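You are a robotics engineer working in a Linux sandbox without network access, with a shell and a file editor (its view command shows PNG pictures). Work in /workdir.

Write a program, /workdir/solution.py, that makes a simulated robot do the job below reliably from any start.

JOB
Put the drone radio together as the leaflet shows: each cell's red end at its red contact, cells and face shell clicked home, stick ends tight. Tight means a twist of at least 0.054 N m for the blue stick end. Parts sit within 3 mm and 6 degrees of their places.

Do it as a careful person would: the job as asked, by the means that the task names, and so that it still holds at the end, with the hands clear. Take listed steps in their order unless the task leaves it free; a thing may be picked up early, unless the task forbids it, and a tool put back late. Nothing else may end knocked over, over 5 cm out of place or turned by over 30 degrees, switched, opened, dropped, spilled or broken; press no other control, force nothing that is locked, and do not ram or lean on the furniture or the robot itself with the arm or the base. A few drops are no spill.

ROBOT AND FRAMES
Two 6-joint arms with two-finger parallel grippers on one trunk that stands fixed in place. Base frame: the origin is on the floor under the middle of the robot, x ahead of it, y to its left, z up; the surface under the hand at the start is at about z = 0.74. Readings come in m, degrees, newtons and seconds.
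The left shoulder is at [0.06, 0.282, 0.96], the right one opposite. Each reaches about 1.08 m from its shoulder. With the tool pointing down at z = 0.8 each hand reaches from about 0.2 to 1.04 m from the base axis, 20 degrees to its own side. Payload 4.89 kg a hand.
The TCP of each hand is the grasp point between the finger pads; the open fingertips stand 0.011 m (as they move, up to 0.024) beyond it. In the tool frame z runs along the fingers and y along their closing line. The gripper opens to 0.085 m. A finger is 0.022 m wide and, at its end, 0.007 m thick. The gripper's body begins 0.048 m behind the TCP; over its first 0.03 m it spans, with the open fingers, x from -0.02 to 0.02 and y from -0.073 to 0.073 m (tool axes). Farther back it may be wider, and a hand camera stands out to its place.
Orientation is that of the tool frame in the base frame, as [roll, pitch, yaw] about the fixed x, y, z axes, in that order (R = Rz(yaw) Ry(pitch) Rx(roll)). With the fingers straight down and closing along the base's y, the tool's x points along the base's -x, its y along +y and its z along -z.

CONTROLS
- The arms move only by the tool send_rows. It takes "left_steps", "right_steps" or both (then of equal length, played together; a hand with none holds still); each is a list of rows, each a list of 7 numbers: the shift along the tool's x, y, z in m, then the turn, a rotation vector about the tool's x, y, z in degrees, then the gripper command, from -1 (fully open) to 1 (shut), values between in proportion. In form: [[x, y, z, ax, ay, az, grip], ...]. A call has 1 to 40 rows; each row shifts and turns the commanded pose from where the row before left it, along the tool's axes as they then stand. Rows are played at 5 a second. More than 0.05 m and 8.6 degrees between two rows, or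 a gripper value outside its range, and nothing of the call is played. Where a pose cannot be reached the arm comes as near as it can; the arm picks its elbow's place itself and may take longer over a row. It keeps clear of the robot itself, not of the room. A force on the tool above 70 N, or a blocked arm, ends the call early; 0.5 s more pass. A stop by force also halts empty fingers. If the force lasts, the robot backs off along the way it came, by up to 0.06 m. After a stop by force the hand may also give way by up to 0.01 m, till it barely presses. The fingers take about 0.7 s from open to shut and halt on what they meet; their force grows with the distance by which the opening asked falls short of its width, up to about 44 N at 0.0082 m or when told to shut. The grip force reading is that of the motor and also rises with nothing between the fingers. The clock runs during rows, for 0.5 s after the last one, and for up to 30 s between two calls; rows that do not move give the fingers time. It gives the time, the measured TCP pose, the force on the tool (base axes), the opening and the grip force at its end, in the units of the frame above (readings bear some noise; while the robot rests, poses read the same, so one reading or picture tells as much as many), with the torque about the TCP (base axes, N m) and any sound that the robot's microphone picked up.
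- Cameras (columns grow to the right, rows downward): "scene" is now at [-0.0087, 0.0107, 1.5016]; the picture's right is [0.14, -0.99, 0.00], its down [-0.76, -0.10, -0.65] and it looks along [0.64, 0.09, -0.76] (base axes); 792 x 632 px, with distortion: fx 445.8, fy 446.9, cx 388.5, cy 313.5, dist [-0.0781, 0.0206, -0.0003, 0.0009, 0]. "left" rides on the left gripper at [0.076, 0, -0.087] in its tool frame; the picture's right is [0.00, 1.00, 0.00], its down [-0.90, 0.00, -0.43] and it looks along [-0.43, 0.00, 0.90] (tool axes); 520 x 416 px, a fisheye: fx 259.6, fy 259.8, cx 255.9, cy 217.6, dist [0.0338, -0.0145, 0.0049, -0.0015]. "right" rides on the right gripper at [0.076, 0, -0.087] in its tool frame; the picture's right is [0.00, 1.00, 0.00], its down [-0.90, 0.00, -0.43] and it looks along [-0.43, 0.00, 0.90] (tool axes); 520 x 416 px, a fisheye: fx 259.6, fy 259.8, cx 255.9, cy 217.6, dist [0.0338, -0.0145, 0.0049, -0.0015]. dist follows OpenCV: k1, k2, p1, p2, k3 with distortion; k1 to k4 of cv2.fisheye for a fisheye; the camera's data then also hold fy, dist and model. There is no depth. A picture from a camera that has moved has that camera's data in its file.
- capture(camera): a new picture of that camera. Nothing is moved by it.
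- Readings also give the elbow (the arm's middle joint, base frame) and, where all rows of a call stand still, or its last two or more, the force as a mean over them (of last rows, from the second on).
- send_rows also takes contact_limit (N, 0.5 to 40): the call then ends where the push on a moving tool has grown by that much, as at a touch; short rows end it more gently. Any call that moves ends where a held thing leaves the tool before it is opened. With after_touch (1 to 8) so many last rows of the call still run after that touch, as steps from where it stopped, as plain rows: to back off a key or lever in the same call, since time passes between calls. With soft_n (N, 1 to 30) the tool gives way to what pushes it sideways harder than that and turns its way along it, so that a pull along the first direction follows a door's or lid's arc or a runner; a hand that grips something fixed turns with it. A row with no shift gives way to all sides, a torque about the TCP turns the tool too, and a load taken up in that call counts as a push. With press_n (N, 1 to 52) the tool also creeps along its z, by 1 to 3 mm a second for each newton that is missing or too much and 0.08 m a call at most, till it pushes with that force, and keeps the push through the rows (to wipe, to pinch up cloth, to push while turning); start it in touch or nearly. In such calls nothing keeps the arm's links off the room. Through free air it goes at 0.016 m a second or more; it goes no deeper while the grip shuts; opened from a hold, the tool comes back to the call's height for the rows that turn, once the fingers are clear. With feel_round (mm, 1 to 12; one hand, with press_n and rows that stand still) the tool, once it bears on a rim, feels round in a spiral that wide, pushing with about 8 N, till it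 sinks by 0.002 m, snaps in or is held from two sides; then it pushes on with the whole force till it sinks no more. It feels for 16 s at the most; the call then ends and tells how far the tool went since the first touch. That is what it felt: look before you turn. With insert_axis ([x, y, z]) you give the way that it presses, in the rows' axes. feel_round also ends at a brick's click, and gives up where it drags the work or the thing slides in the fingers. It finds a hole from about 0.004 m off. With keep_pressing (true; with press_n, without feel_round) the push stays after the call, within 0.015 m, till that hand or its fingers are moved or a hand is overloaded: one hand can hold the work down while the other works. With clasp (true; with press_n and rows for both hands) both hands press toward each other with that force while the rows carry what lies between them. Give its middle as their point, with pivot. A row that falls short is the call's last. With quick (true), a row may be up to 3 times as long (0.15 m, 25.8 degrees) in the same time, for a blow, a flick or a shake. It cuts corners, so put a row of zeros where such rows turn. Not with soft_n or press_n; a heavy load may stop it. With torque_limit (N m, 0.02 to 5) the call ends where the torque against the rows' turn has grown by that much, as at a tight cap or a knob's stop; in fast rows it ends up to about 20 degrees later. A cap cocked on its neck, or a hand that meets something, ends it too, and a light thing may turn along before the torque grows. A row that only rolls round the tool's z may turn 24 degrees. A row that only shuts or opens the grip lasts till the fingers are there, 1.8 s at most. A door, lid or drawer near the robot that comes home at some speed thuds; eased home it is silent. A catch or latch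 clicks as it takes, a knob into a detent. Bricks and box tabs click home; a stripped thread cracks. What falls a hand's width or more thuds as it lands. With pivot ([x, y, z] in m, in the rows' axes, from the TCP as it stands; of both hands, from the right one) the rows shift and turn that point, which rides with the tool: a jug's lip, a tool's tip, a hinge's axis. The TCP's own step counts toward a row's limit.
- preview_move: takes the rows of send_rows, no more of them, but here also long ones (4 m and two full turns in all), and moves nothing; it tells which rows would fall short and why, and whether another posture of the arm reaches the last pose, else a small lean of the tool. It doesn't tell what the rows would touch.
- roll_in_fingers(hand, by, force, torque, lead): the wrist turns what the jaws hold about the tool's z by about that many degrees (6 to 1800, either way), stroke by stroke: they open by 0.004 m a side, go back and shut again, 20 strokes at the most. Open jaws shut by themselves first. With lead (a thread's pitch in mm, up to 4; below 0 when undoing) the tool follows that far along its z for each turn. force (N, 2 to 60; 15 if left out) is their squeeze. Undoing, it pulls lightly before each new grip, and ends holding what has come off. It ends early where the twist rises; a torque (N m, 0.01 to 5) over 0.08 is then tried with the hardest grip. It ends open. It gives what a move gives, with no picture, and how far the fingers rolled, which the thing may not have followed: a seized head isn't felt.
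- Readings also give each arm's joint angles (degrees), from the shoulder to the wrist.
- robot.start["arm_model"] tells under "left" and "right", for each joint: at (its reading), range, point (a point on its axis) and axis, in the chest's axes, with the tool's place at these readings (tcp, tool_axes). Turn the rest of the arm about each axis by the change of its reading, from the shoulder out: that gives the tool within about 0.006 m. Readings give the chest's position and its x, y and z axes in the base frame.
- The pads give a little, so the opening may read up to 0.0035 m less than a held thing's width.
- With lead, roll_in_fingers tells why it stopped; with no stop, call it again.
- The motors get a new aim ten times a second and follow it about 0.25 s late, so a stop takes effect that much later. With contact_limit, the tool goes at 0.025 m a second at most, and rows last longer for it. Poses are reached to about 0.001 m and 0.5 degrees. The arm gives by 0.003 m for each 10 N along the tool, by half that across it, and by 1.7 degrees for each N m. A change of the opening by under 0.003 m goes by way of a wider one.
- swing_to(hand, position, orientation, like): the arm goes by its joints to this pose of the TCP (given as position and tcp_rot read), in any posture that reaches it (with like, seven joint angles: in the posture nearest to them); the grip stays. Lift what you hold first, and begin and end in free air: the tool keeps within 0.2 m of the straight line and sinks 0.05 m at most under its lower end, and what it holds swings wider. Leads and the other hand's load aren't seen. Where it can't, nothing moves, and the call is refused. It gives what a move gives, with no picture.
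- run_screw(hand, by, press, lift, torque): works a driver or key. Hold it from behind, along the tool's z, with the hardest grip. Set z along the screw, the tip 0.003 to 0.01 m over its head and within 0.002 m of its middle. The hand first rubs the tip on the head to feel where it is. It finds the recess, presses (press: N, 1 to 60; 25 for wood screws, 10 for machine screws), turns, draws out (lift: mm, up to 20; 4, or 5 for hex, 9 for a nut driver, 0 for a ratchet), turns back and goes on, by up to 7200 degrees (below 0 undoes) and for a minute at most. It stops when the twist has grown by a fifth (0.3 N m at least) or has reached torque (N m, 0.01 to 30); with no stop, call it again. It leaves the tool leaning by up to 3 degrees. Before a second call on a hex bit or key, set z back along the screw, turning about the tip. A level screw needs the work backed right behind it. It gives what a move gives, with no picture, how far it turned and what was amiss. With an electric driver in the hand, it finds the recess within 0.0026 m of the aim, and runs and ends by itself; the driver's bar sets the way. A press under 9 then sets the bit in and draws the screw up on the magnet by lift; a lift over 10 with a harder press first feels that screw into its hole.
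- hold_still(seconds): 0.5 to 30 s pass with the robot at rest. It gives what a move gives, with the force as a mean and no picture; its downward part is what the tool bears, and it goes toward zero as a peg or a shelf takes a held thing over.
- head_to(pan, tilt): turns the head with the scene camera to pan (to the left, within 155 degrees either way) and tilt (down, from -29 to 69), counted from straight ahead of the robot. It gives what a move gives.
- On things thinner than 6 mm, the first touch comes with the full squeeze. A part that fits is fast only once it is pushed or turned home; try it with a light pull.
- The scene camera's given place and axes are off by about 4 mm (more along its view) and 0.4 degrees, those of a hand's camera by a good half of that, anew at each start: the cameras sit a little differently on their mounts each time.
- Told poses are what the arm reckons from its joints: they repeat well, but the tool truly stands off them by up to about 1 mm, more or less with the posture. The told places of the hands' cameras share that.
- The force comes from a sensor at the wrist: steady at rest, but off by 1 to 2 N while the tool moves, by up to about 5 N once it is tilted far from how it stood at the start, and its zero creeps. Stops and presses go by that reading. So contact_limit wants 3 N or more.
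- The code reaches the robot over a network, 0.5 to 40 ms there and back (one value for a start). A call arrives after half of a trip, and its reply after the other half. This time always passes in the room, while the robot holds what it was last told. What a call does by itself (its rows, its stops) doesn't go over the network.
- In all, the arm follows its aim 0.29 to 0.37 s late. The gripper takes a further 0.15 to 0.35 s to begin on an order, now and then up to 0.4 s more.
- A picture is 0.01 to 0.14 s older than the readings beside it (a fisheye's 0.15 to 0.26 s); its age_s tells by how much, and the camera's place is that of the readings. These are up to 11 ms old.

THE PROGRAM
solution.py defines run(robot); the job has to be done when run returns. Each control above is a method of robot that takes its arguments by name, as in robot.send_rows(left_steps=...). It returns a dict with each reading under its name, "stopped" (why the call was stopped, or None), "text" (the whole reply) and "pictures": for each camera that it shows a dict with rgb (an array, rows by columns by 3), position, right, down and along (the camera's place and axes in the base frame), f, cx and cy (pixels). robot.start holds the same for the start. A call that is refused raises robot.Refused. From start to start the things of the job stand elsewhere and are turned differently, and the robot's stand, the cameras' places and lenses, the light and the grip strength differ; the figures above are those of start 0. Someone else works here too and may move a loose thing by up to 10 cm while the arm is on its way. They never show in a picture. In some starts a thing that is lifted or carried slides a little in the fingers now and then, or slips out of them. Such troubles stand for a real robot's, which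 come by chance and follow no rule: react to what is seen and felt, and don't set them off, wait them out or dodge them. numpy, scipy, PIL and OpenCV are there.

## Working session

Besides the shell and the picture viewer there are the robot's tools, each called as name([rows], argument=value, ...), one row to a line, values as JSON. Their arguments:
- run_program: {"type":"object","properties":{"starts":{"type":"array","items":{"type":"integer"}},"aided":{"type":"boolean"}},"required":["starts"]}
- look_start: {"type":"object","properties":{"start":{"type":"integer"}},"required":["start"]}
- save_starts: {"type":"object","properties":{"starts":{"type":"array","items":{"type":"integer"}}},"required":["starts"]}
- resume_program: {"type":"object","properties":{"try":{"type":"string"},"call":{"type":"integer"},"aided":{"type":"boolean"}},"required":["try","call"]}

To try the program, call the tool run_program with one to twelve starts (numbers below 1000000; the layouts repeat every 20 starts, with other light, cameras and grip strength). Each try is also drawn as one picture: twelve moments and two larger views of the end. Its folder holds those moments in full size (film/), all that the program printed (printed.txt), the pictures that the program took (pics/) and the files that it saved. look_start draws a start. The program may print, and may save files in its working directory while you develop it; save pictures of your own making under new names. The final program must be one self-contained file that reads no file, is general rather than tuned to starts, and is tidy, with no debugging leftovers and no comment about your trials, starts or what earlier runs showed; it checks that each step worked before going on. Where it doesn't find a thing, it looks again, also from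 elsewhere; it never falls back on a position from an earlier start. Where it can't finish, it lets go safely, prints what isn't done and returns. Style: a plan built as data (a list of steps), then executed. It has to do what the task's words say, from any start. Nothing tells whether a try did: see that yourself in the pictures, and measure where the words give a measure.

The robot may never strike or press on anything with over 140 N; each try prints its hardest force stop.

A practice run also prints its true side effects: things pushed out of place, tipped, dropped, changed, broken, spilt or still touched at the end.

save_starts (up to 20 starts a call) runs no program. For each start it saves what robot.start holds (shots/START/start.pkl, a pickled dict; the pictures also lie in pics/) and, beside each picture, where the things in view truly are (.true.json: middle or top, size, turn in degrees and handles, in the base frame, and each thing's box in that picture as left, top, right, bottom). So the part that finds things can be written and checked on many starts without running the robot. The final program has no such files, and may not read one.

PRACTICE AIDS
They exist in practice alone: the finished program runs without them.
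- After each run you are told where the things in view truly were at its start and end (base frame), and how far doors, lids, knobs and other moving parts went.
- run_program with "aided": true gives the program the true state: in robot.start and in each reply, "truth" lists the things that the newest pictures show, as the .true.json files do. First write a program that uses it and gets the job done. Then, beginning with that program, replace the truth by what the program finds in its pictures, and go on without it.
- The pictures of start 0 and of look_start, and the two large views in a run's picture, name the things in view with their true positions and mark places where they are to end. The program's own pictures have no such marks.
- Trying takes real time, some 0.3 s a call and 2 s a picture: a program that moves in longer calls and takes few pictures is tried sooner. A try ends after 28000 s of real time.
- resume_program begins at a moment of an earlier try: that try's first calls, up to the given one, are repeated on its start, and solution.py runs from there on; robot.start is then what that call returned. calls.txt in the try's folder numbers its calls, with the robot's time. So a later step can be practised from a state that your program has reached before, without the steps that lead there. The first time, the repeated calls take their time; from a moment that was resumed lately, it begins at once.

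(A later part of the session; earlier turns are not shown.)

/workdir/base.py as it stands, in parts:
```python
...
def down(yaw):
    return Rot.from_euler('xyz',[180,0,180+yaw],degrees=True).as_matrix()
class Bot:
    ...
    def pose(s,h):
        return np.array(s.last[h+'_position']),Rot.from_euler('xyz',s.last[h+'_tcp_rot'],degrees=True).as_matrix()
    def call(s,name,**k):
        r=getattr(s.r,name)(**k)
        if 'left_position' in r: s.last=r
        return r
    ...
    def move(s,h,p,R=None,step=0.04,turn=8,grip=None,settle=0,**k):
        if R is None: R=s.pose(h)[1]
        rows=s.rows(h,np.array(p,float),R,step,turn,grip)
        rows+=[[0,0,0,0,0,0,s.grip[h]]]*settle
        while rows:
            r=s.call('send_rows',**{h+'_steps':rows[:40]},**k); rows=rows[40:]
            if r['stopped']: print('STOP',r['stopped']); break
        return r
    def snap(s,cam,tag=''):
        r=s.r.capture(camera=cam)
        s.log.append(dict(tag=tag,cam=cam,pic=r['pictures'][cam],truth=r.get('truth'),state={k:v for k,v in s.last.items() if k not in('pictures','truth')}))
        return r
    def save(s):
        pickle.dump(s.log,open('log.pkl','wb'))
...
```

View /workdir/v/a.png

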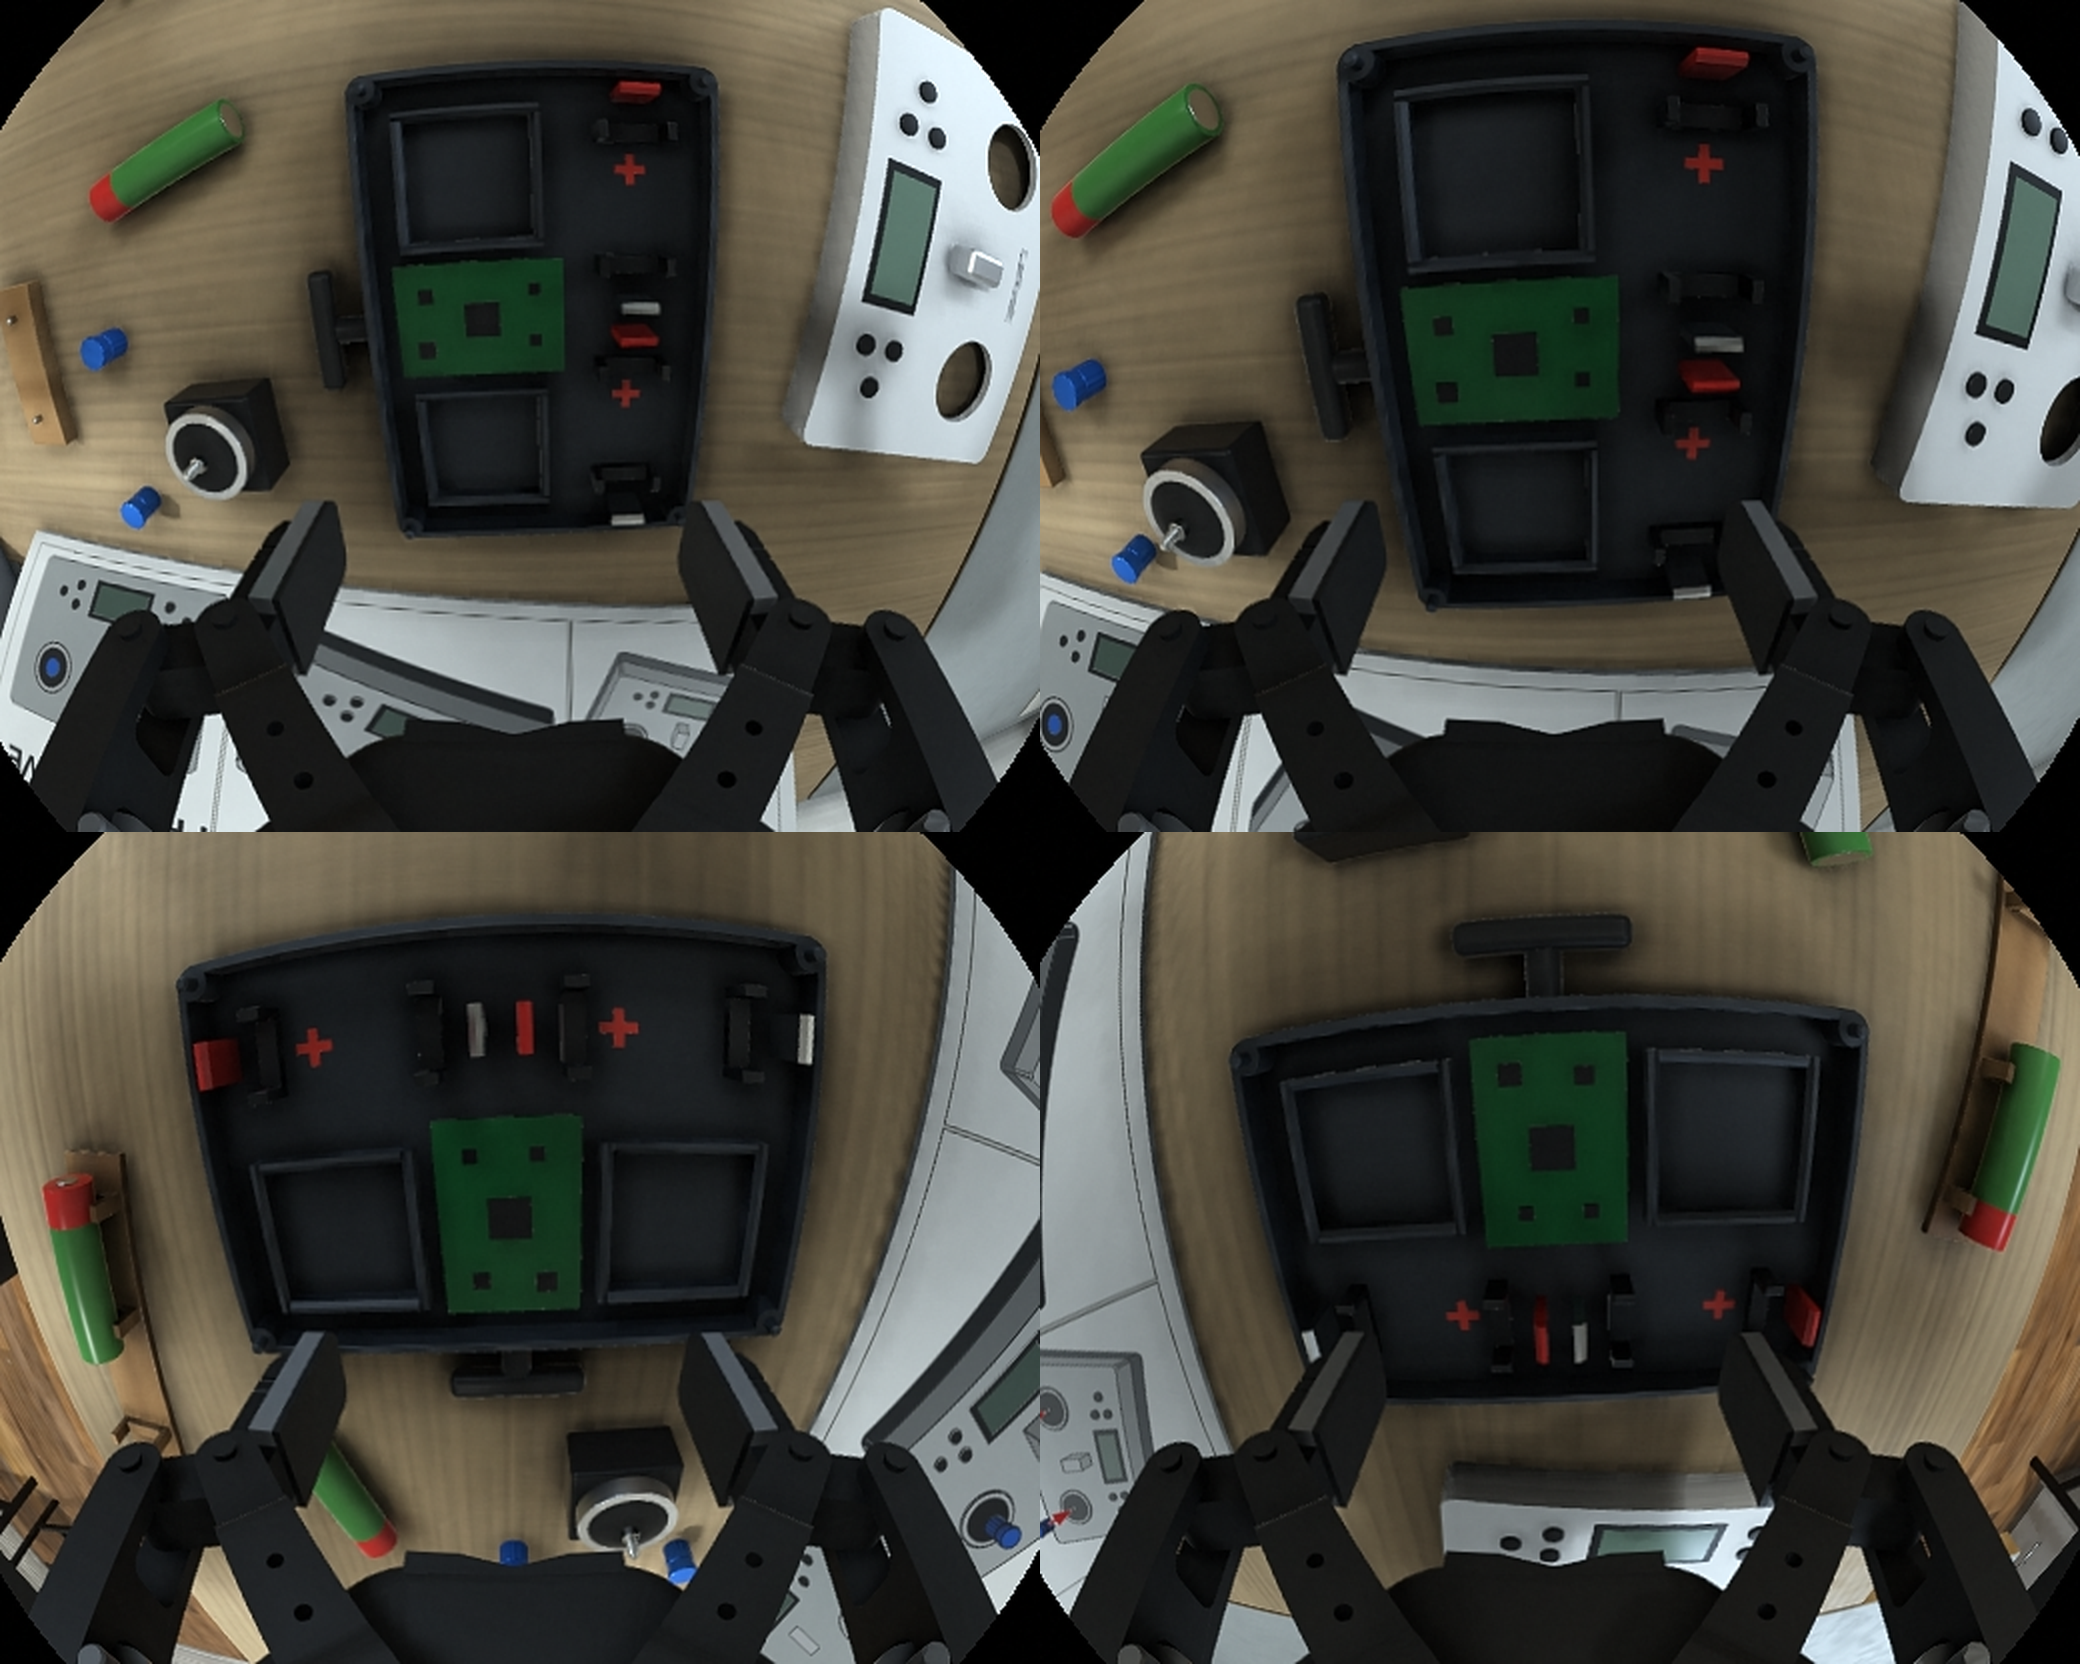

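View /workdir/v/b.png

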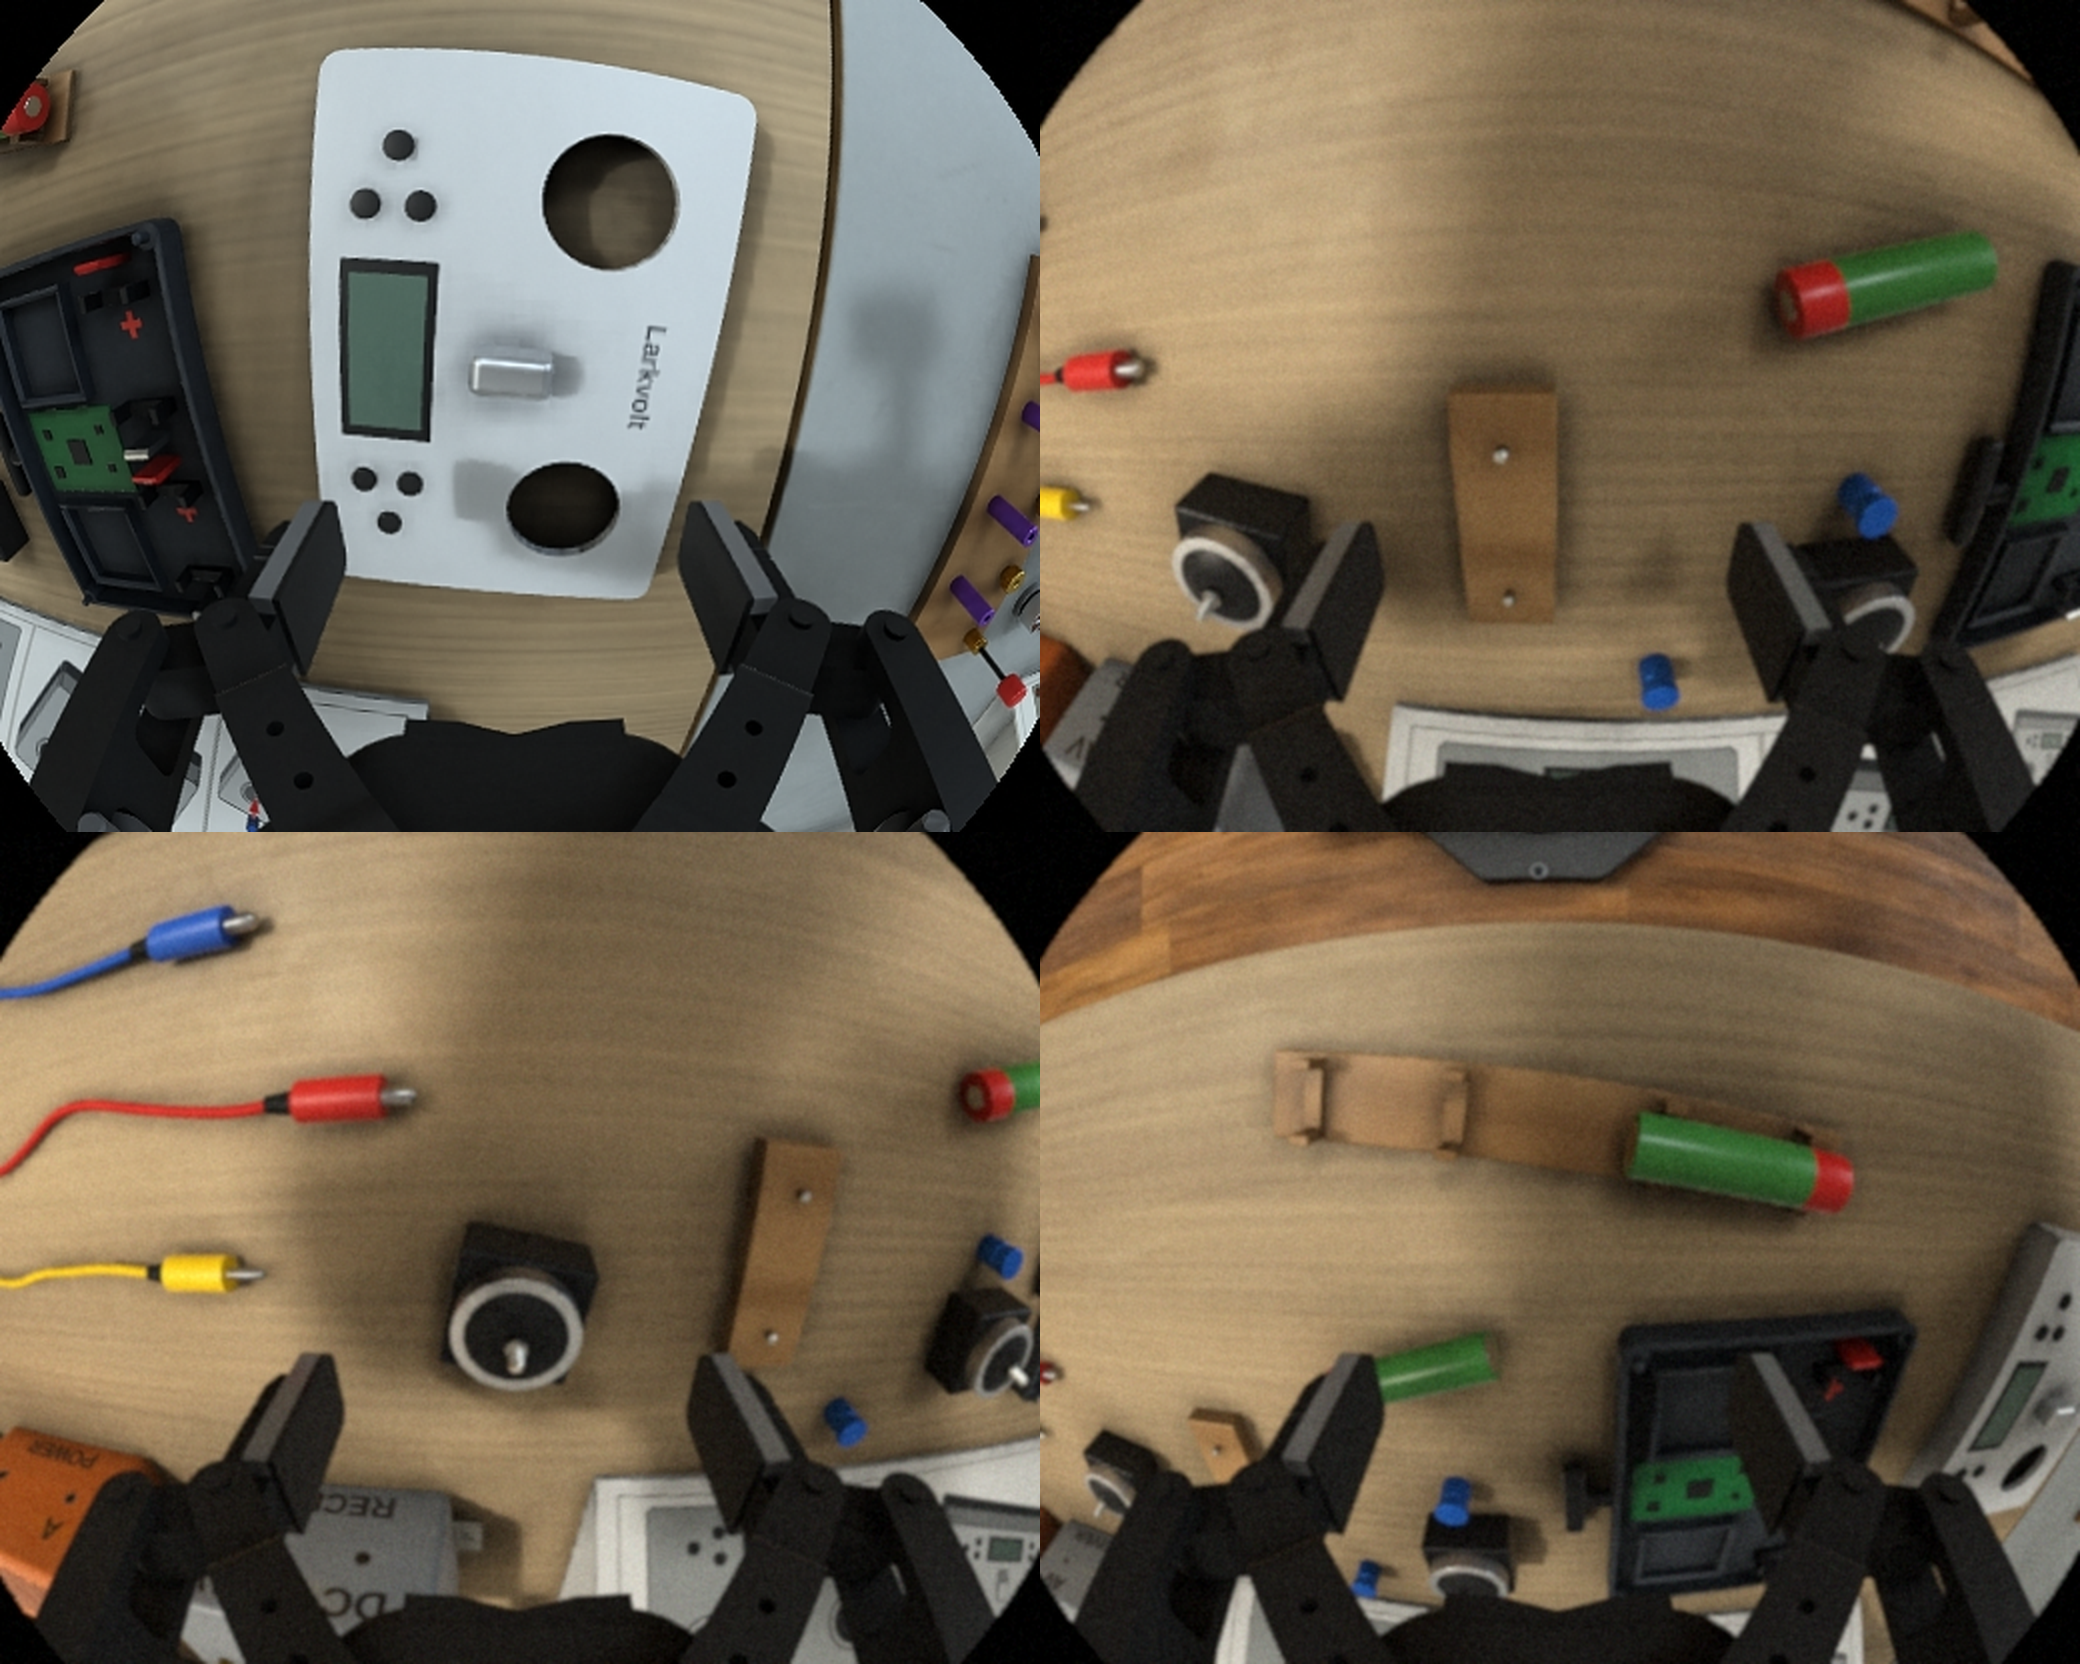

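View /workdir/v/c.png

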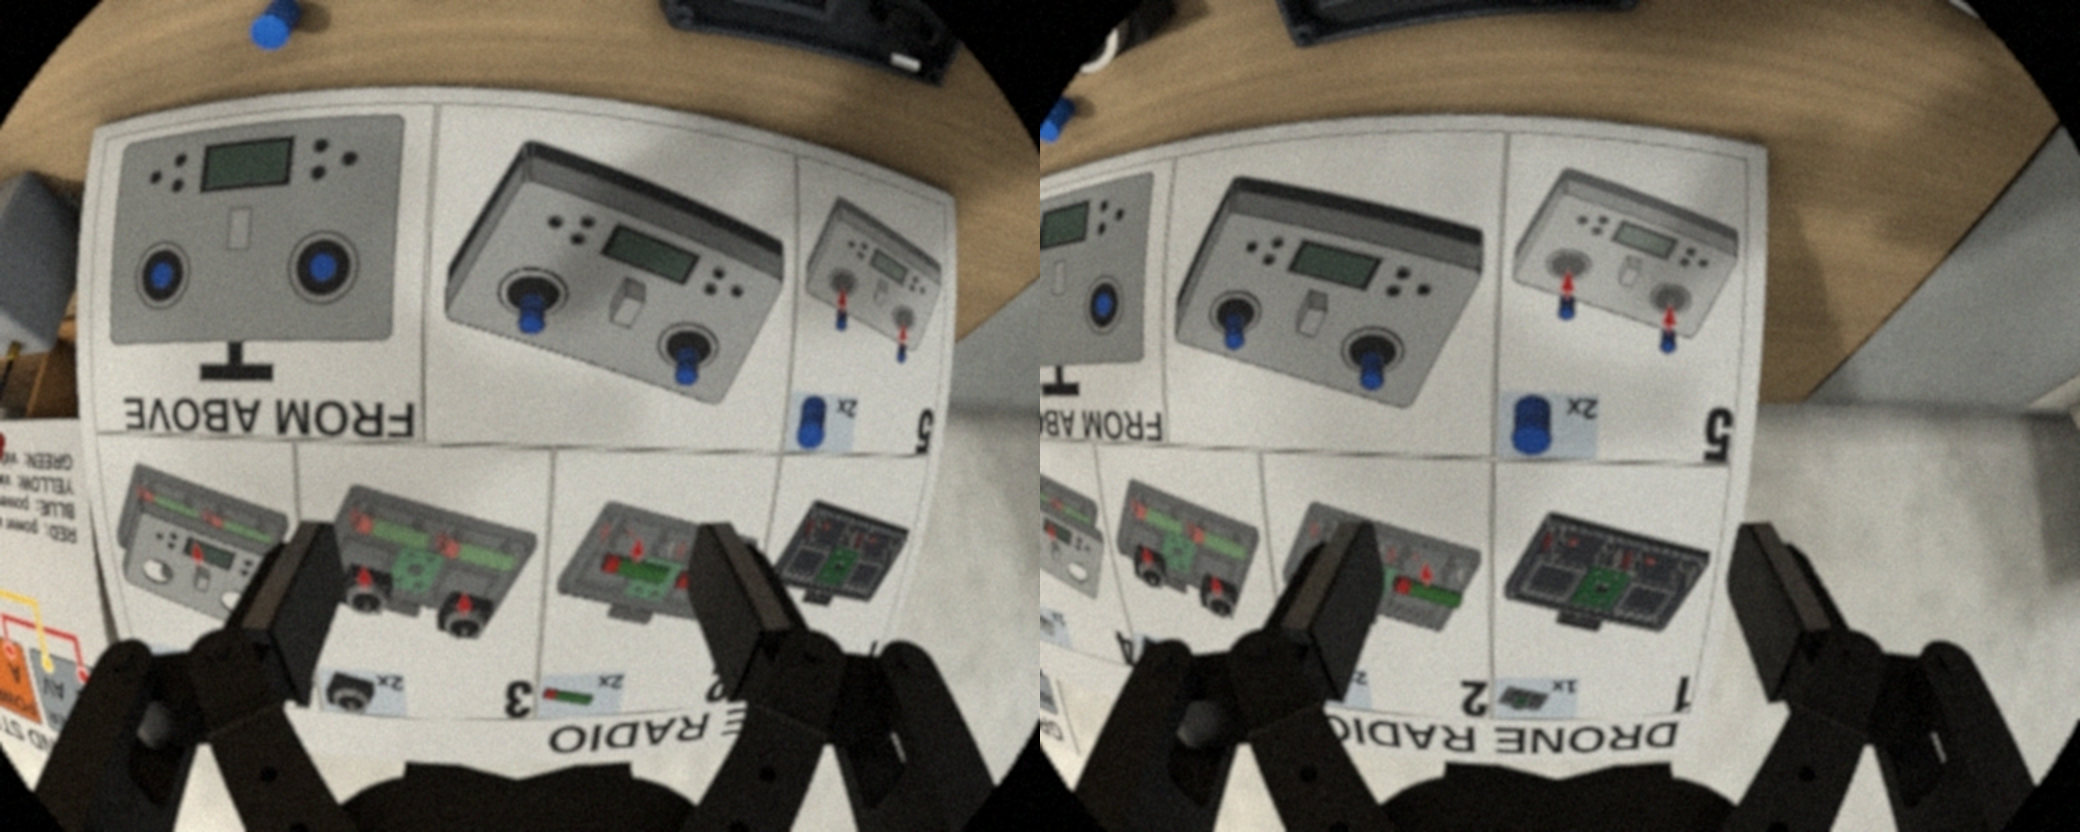

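```bash
cd /workdir; cat > vz.py <<'E'
import numpy as np, cv2, pickle
from scipy.spatial.transform import Rotation as Rot
from PIL import Image
def proj(pic,P):
    R=np.array([pic['right'],pic['down'],pic['along']]); q=(np.asarray(P,float)-pic['position'])@R.T
    d=pic['dist']
    if pic['model']=='fisheye':
        r=np.hypot(q[...,0],q[...,1])+1e-12; t=np.arctan2(r,q[...,2]); t2=t*t
        s=t*(1+t2*(d[0]+t2*(d[1]+t2*(d[2]+t2*d[3]))))/r
        x,y=q[...,0]*s,q[...,1]*s
    else:
        a,b=q[...,0]/q[...,2],q[...,1]/q[...,2]; r2=a*a+b*b
        k=1+r2*(d[0]+r2*(d[1]+r2*d[4]))
        x=a*k+2*d[2]*a*b+d[3]*(r2+2*a*a); y=b*k+d[2]*(r2+2*b*b)+2*d[3]*a*b
    return np.stack([x*pic['f']+pic['cx'],y*pic['fy']+pic['cy']],-1)
def ray(pic,uv):
    uv=np.asarray(uv,float); x=(uv[...,0]-pic['cx'])/pic['f']; y=(uv[...,1]-pic['cy'])/pic['fy']; d=pic['dist']
    if pic['model']=='fisheye':
        td=np.hypot(x,y)+1e-12; t=td.copy()
        for _ in range(8):
            t2=t*t; t=td/(1+t2*(d[0]+t2*(d[1]+t2*(d[2]+t2*d[3]))))
        q=np.stack([x/td*np.sin(t),y/td*np.sin(t),np.cos(t)],-1)
    else:
        a,b=x.copy(),y.copy()
        for _ in range(10):
            r2=a*a+b*b;k=1+r2*(d[0]+r2*(d[1]+r2*d[4]))
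            a,b=(x-2*d[2]*a*b-d[3]*(r2+2*a*a))/k,(y-d[2]*(r2+2*b*b)-2*d[3]*a*b)/k
        q=np.stack([a,b,np.ones_like(a)],-1); q/=np.linalg.norm(q,axis=-1,keepdims=True)
    return q@np.array([pic['right'],pic['down'],pic['along']])
def ortho(pic,c,yaw,z,hx,hy,res):
    xs=np.arange(-hx,hx+1e-9,res); ys=np.arange(hy,-hy-1e-9,-res)
    X,Y=np.meshgrid(xs,ys); a=np.radians(yaw)
    P=np.stack([c[0]+X*np.cos(a)-Y*np.sin(a),c[1]+X*np.sin(a)+Y*np.cos(a),np.full_like(X,z)],-1)
    uv=proj(pic,P).astype(np.float32)
    return cv2.remap(pic['rgb'],uv[...,0],uv[...,1],cv2.INTER_CUBIC)
def gam(im,g=0.55):
    return (255*(im/255.)**g).astype(np.uint8)
def grid(im,hx,hy,res,step=0.01):
    im=im.copy()
    for k in range(-20,21):
        x=int(round((k*step+hx)/res)); y=int(round((hy-k*step)/res))
        if 0<=x<im.shape[1]:
            im[::6,x]=(255,255,0); cv2.putText(im,str(int(k*step*1000)),(x+2,12),0,0.4,(255,255,0))
        if 0<=y<im.shape[0]:
            im[y,::6]=(255,255,0); cv2.putText(im,str(int(k*step*1000)),(0,y-2),0,0.4,(255,255,0))
    return im
def show(ims,name,cols=1):
    h=max(i.shape[0] for i in ims); w=max(i.shape[1] for i in ims)
    M=np.zeros((h*((len(ims)+cols-1)//cols),w*cols,3),np.uint8)
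    for k,i in enumerate(ims):
        if i.ndim==2: i=np.dstack([i]*3)
        M[(k//cols)*h:(k//cols)*h+i.shape[0],(k%cols)*w:(k%cols)*w+i.shape[1]]=i
    Image.fromarray(M).save(name)
E
python3 -c "
from vz import *
L=pickle.load(open('runs/002_start0/log.pkl','rb'))
a=np.radians(-177); c=np.array([0.662,0.094])-0.0105*np.array([-np.sin(a),np.cos(a)])
show([grid(gam(ortho(L[i]['pic'],c,-177,0.744,0.1,0.07,0.00015)),0.1,0.07,0.00015) for i in (4,6)],'v/a.png')
"
```

```text
(no output)
```

View /workdir/v/a.png

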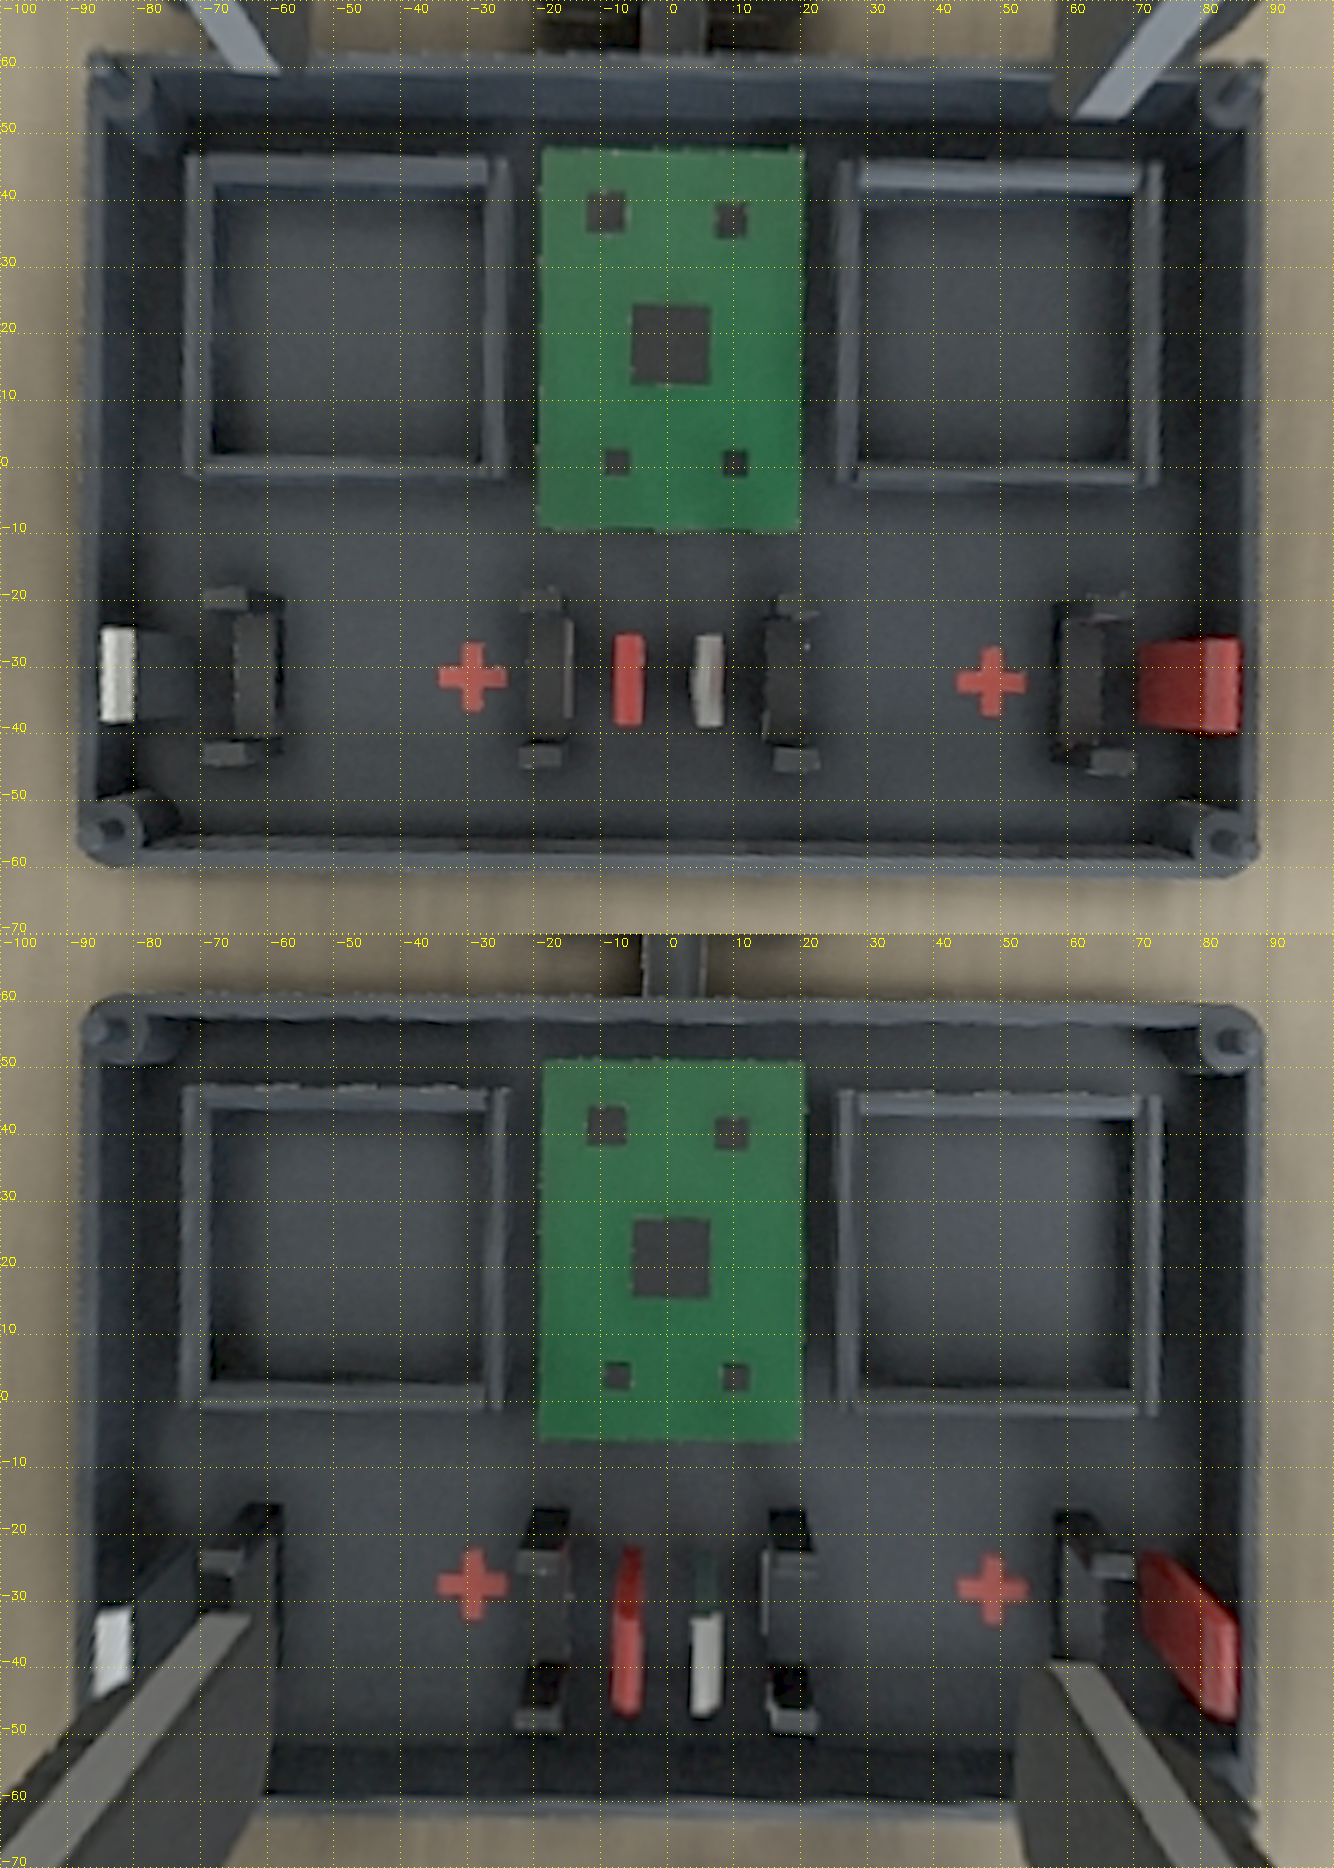

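```bash
cd /workdir; python3 -c "
import pickle
L=pickle.load(open('runs/002_start0/log.pkl','rb'))
for l in L: print(l['tag'],l['state']['time'],[t['centre'] for t in l['truth'] if 'stick end' in t['name']])
"
cat >> base.py <<'E'
def look_at(b,h,P,yaw,dist,tilt=0,tag=''):
    # tool yawed by yaw, leaning so that the camera looks tilt degrees flatter; P lies on the optical axis
    R=down(yaw)@Rot.from_euler('y',-tilt,degrees=True).as_matrix()
    cam=np.array(P)-R@np.array([-0.43,0,0.903])*dist
    p=cam-R@np.array([0.076,0,-0.087])
    return p,R
def brief(r,h):
    return f"t={r['time']} p={r[h+'_position']} rot={r[h+'_tcp_rot']} F={r[h+'_contact_force']} mF={r.get(h+'_mean force')} T={r[h+'_ft_torque']} gap={r[h+'_finger_gap']} gf={r[h+'_grasp_force']} stop={r['stopped']}"
def extra(r):
    known=('time','left_','right_','chest','head pan','left joints allow','right joints allow')
    return ' | '.join(l for l in r['text'].split('\n') if not l.startswith(known))
E
cat base.py > solution.py; cat >> solution.py <<'E'
def run(robot):
    b=Bot(robot); h='left'
    T=robot.start['truth']
    b.move('right',[0.45,-0.45,1.05],down(0))
    bs=np.array([0.6614,0.1045,0.744]); fs=np.array([0.624,0.272,0.76])
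    def views(P,tag,lst):
        for yaw,dist,tilt in lst:
            p,R=look_at(b,h,P,yaw,dist,tilt)
            c=b.pose(h)[0]
            b.move(h,[c[0],c[1],max(c[2],0.85)])
            b.move(h,[p[0],p[1],max(p[2],0.85)],R)
            r=b.move(h,p,R,settle=3)
            print(tag,np.round(p,4),brief(r,h))
            b.snap(h,f'{tag} {yaw} {dist} {tilt}')
    views(fs,'face',[(0,0.17,0),(90,0.16,0),(135,0.17,0),(-90,0.16,0),(-135,0.2,0),(0,0.2,-25),(0,0.16,30),(90,0.16,30)])
    views(bs,'back',[(0,0.17,0),(90,0.16,0),(135,0.17,0),(-90,0.16,0),(-135,0.2,0),(0,0.2,-25),(-90,0.16,30),(0,0.17,30)])
    views([0.682,-0.222,0.765],'gimbal',[(-12,0.15,0),(-102,0.15,0),(78,0.15,0),(-12,0.15,-25),(-12,0.155,35),(-57,0.155,35)])
    views([0.665,-0.023,0.75],'end',[(0,0.16,0),(90,0.16,0),(0,0.16,30)])
    views([0.596,-0.033,0.75],'cell',[(17,0.15,0),(-73,0.15,0),(107,0.15,0)])
    b.move(h,[0.5,0.25,0.85],down(0)); 
    for i in range(3):
        r=b.call('send_rows',left_steps=[[0,0,0,0,0,0,-1]]); print('zero',brief(r,h))
    for g in (-1,-0.5,0,0.25,0.5,0.7,1):
        b.grip[h]=g
        r=b.call('send_rows',left_steps=[[0,0,0,0,0,0,g]]); print('grip',g,brief(r,h))
        b.move(h,[0.5,0.25,0.775],down(0),settle=1)
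        b.snap(h,f'grip {g}')
        r=b.move(h,[0.5,0.25,0.74],down(0),step=0.002,contact_limit=4); print('  touch',brief(r,h),extra(r))
        r=b.call('hold_still',seconds=0.5); print('  held',brief(r,h))
        b.move(h,[0.5,0.25,0.79],down(0))
    b.save()
E
```

```text
back 2.5 [[0.664, -0.077, 0.749], [0.742, -0.082, 0.749]]
back0_0.83 3.9 [[0.664, -0.077, 0.749], [0.742, -0.082, 0.749]]
back0_0.79 5.4 [[0.664, -0.077, 0.749], [0.742, -0.082, 0.749]]
back-90_0.83 10.0 [[0.664, -0.077, 0.749], [0.742, -0.082, 0.749]]
back-90_0.79 11.6 [[0.664, -0.077, 0.749], [0.742, -0.082, 0.749]]
back90_0.83 18.4 [[0.664, -0.077, 0.749], [0.742, -0.082, 0.749]]
back90_0.79 19.9 [[0.664, -0.077, 0.749], [0.742, -0.082, 0.749]]
face 24.5 [[0.664, -0.077, 0.749], [0.742, -0.082, 0.749]]
face 25.8 [[0.664, -0.077, 0.749], [0.742, -0.082, 0.749]]
small 30.7 [[0.665, -0.023, 0.749], [0.742, -0.082, 0.749]]
small 32.2 [[0.665, -0.023, 0.749], [0.742, -0.082, 0.749]]
gimbal 36.9 [[0.665, -0.023, 0.749], [0.742, -0.082, 0.749]]
cells 40.9 [[0.665, -0.023, 0.749], [0.742, -0.082, 0.749]]
leaf 45.4 [[0.665, -0.023, 0.749], [0.742, -0.082, 0.749]]
leaf 47.3 [[0.665, -0.023, 0.749], [0.742, -0.082, 0.749]]
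```

run_program(starts=[0], aided=true)

```text
start 0: the program ran to its end; ended at 202 s after 159 calls; force stops 0; side effects: none; picture: runs/003_start0/film.png
truly, at the start (base frame, m): radio back shell middle [0.662, 0.094, 0.751], turned -177.0 degrees; stick gimbal middle [0.682, -0.222, 0.762], turned 78.0 degrees; stick gimbal middle [0.704, -0.019, 0.762], turned -87.0 degrees; lithium cell middle [0.517, 0.072, 0.757], turned 82.0 degrees; lithium cell middle [0.596, -0.033, 0.749], turned -73.0 degrees; radio face shell middle [0.624, 0.272, 0.757], turned -5.0 degrees; blue stick end middle [0.664, -0.077, 0.749], turned -37.0 degrees; blue stick end middle [0.742, -0.082, 0.749], turned -132.0 degrees; red plug middle [0.62, -0.272, 0.746], turned 180.0 degrees; blue plug middle [0.565, -0.317, 0.746], turned 180.0 degrees; green plug middle [0.51, -0.28, 0.746], turned 180.0 degrees; yellow plug middle [0.675, -0.33, 0.746], turned 180.0 degrees; purple spacer middle [0.688, 0.511, 0.763], turned -90.0 degrees; purple spacer middle [0.638, 0.511, 0.763], turned -90.0 degrees; purple spacer middle [0.738, 0.511, 0.763], turned -90.0 degrees; peg block middle [0.67, -0.135, 0.747], turned -90.0 degrees
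truly, at the end (base frame, m): radio back shell middle [0.662, 0.094, 0.751], turned -177.0 degrees; stick gimbal middle [0.682, -0.222, 0.762], turned 78.0 degrees; stick gimbal middle [0.704, -0.019, 0.762], turned -87.0 degrees; lithium cell middle [0.517, 0.072, 0.757], turned 82.0 degrees; lithium cell middle [0.596, -0.033, 0.749], turned -73.0 degrees; radio face shell middle [0.624, 0.272, 0.757], turned -5.0 degrees; blue stick end middle [0.664, -0.077, 0.749], turned -37.0 degrees; blue stick end middle [0.742, -0.082, 0.749], turned -132.0 degrees; cell rest middle [0.509, 0.021, 0.749], turned -98.0 degrees; purple spacer middle [0.588, 0.511, 0.763], turned -90.0 degrees; purple spacer middle [0.638, 0.511, 0.763], turned -90.0 degrees; purple spacer middle [0.688, 0.511, 0.763], turned -90.0 degrees; brass thumb nut middle [0.588, 0.559, 0.753], turned -90.0 degrees; brass thumb nut middle [0.638, 0.559, 0.753], turned -90.0 degrees; peg board middle [0.688, 0.535, 0.747], turned -90.0 degrees; blue plug middle [0.565, -0.317, 0.746], turned 180.0 degrees
02, 0.2494, 0.7642] rot=[-179.7, -0.3, -180.0] F=[0.5, -0.3, 0.1] mF=None T=[0.04, 0.03, 0.02] gap=0.0212 gf=0.0 stop=stopped in row 8 (left hand): the force on the tool changed by as much as was asked; the commanded pose now lies on the row's line, as far along as the tool got stopped in row 8 (left hand): the force on the tool changed by as much as was asked; the commanded pose now lies on the row's line, as far along as the tool got
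  held t=188.2 p=[0.5002, 0.2493, 0.7642] rot=[-179.7, -0.2, -180.0] F=[0.1, -0.2, 0.2] mF=[0.06, -0.37, -0.04] T=[0.03, 0.03, 0.03] gap=0.0212 gf=0.1 stop=None
grip 0.7 t=190.4 p=[0.4991, 0.2501, 0.7893] rot=[179.8, 0.3, 180.0] F=[-0.2, -0.1, -0.1] mF=[0.07, -0.25, -0.17] T=[0.04, -0.04, -0.01] gap=0.0122 gf=0.0 stop=None
STOP stopped in row 8 (left hand): the force on the tool changed by as much as was asked; the commanded pose now lies on the row's line, as far along as the tool got
  touch t=193.7 p=[0.5004, 0.2504, 0.7642] rot=[179.8, -0.2, -180.0] F=[-0.2, -0.5, 0.3] mF=None T=[0.08, -0.06, 0.0] gap=0.0122 gf=0.0 stop=stopped in row 8 (left hand): the force on the tool changed by as much as was asked; the commanded pose now lies on the row's line, as far along as the tool got stopped in row 8 (left hand): the force on the tool changed by as much as was asked; the commanded pose now lies on the row's line, as far along as the tool got
  held t=194.7 p=[0.5004, 0.2504, 0.7642] rot=[179.8, -0.2, -180.0] F=[-0.7, 0.0, 0.2] mF=[-0.49, -0.12, 0.27] T=[0.01, -0.08, 0.0] gap=0.0122 gf=0.0 stop=None
grip 1 t=196.7 p=[0.4997, 0.2498, 0.7902] rot=[-179.7, 0.4, -180.0] F=[0.0, -0.3, -0.1] mF=[-0.11, -0.23, 0.08] T=[0.04, -0.03, -0.01] gap=0.0 gf=31.7 stop=None
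STOP stopped in row 8 (left hand): the force on the tool changed by as much as was asked; the commanded pose now lies on the row's line, as far along as the tool got
  touch t=200.0 p=[0.4999, 0.2498, 0.7638] rot=[179.9, -0.2, 180.0] F=[0.2, -0.2, 1.2] mF=None T=[0.01, -0.03, 0.01] gap=0.0 gf=31.0 stop=stopped in row 8 (left hand): the force on the tool changed by as much as was asked; the commanded pose now lies on the row's line, as far along as the tool got stopped in row 8 (left hand): the force on the tool changed by as much as was asked; the commanded pose now lies on the row's line, as far along as the tool got
  held t=201.0 p=[0.4999, 0.2498, 0.7638] rot=[179.9, -0.2, 180.0] F=[-0.1, -0.4, 0.7] mF=[-0.07, -0.43, 0.82] T=[0.04, -0.02, 0.01] gap=0.0 gf=30.8 stop=None
```

```bash
cd /workdir; cut -c1-200 runs/003_start0/printed.txt | grep -v STOP | sed 's/ F=.*gap/ gap/; s/stop=.*//' | grep -v held | awk 'NR<9 || NR>28'; python3 -c "
from vz import *
L=pickle.load(open('runs/003_start0/log.pkl','rb'))
print([(i,l['tag']) for i,l in enumerate(L)])
ims=[]
def crop(i,h,z):
    im=L[i]['pic']['rgb']; return cv2.resize(gam(im[217-h:217+h,256-h:256+h],0.7),None,fx=z,fy=z,interpolation=cv2.INTER_CUBIC)
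show([crop(i,75,3) for i in (16,17,18,19,20,21,25,26,27)],'v/a.png',3)
"
```

```text
face [0.6269 0.272  0.8265] t=6.3 p=[0.6271, 0.2721, 0.8257] rot=[-180.0, 0.0, -180.0] gap=0.0853 gf=0.1 
face [0.624  0.2792 0.8175] t=11.8 p=[0.6241, 0.2794, 0.8181] rot=[179.9, 0.0, -90.0] gap=0.0853 gf=0.0 
face [0.6219 0.2741 0.8265] t=16.1 p=[0.6216, 0.2745, 0.8263] rot=[-179.8, -0.2, -44.8] gap=0.0853 gf=0.1 
face [0.624  0.2648 0.8175] t=19.8 p=[0.6225, 0.2743, 0.8499] rot=[179.8, -0.2, -6.0] gap=0.0853 gf=0.0 
face [0.6311 0.2791 0.8536] t=22.6 p=[0.6223, 0.2764, 0.8501] rot=[179.3, -0.4, -5.5] gap=0.0853 gf=0.1 
face [0.6545 0.272  0.8491] t=30.1 p=[0.6552, 0.2725, 0.8489] rot=[-179.9, -25.1, -179.9] gap=0.0853 gf=0.0 
face [0.6015 0.272  0.8134] t=34.6 p=[0.6015, 0.272, 0.8133] rot=[179.9, 30.1, 179.8] gap=0.0853 gf=0.0 
face [0.624  0.2495 0.8134] t=40.1 p=[0.6236, 0.2492, 0.814] rot=[180.0, 30.2, -90.0] gap=0.0853 gf=0.1 
zero t=152.8 p=[0.4995, 0.2494, 0.8505] rot=[179.7, 0.1, -179.9] gap=0.0853 gf=0.1 
zero t=153.7 p=[0.4996, 0.2494, 0.8505] rot=[179.7, 0.1, -179.9] gap=0.0853 gf=0.1 
zero t=154.6 p=[0.4996, 0.2494, 0.8505] rot=[179.7, 0.1, -179.9] gap=0.0853 gf=0.1 
grip -1 t=155.5 p=[0.4996, 0.2494, 0.8505] rot=[179.7, 0.1, -179.9] gap=0.0853 gf=0.0 
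  touch t=160.4 p=[0.4999, 0.2499, 0.7507] rot=[-179.9, 0.2, -179.9] gap=0.0853 gf=1.0 
grip -0.5 t=163.6 p=[0.4999, 0.2502, 0.7901] rot=[179.7, -0.3, 179.6] gap=0.0644 gf=0.1 
  touch t=167.5 p=[0.5003, 0.2494, 0.7577] rot=[-180.0, 0.2, -180.0] gap=0.0644 gf=0.0 
grip 0 t=170.8 p=[0.5002, 0.2496, 0.79] rot=[179.6, -0.3, 180.0] gap=0.0425 gf=0.1 
  touch t=174.2 p=[0.5001, 0.2501, 0.762] rot=[-179.7, 0.2, 180.0] gap=0.0425 gf=0.1 
grip 0.25 t=177.4 p=[0.5001, 0.2503, 0.7899] rot=[179.9, -0.4, 180.0] gap=0.0324 gf=0.0 
  touch t=180.7 p=[0.5001, 0.2501, 0.7632] rot=[179.9, 0.1, 180.0] gap=0.0324 gf=0.1 
grip 0.5 t=183.9 p=[0.5002, 0.2503, 0.7899] rot=[179.8, 0.1, 180.0] gap=0.0212 gf=0.2 
  touch t=187.2 p=[0.5002, 0.2494, 0.7642] rot=[-179.7, -0.3, -180.0] gap=0.0212 gf=0.0 
grip 0.7 t=190.4 p=[0.4991, 0.2501, 0.7893] rot=[179.8, 0.3, 180.0] gap=0.0122 gf=0.0 
  touch t=193.7 p=[0.5004, 0.2504, 0.7642] rot=[179.8, -0.2, -180.0] gap=0.0122 gf=0.0 
grip 1 t=196.7 p=[0.4997, 0.2498, 0.7902] rot=[-179.7, 0.4, -180.0] gap=0.0 gf=31.7 
  touch t=200.0 p=[0.4999, 0.2498, 0.7638] rot=[179.9, -0.2, 180.0] gap=0.0 gf=31.0 
[(0, 'face 0 0.17 0'), (1, 'face 90 0.16 0'), (2, 'face 135 0.17 0'), (3, 'face -90 0.16 0'), (4, 'face -135 0.2 0'), (5, 'face 0 0.2 -25'), (6, 'face 0 0.16 30'), (7, 'face 90 0.16 30'), (8, 'back 0 0.17 0'), (9, 'back 90 0.16 0'), (10, 'back 135 0.17 0'), (11, 'back -90 0.16 0'), (12, 'back -135 0.2 0'), (13, 'back 0 0.2 -25'), (14, 'back -90 0.16 30'), (15, 'back 0 0.17 30'), (16, 'gimbal -12 0.15 0'), (17, 'gimbal -102 0.15 0'), (18, 'gimbal 78 0.15 0'), (19, 'gimbal -12 0.15 -25'), (20, 'gimbal -12 0.155 35'), (21, 'gimbal -57 0.155 35'), (22, 'end 0 0.16 0'), (23, 'end 90 0.16 0'), (24, 'end 0 0.16 30'), (25, 'cell 17 0.15 0'), (26, 'cell -73 0.15 0'), (27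, 'cell 107 0.15 0'), (28, 'grip -1'), (29, 'grip -0.5'), (30, 'grip 0'), (31, 'grip 0.25'), (32, 'grip 0.5'), (33, 'grip 0.7'), (34, 'grip 1')]
```

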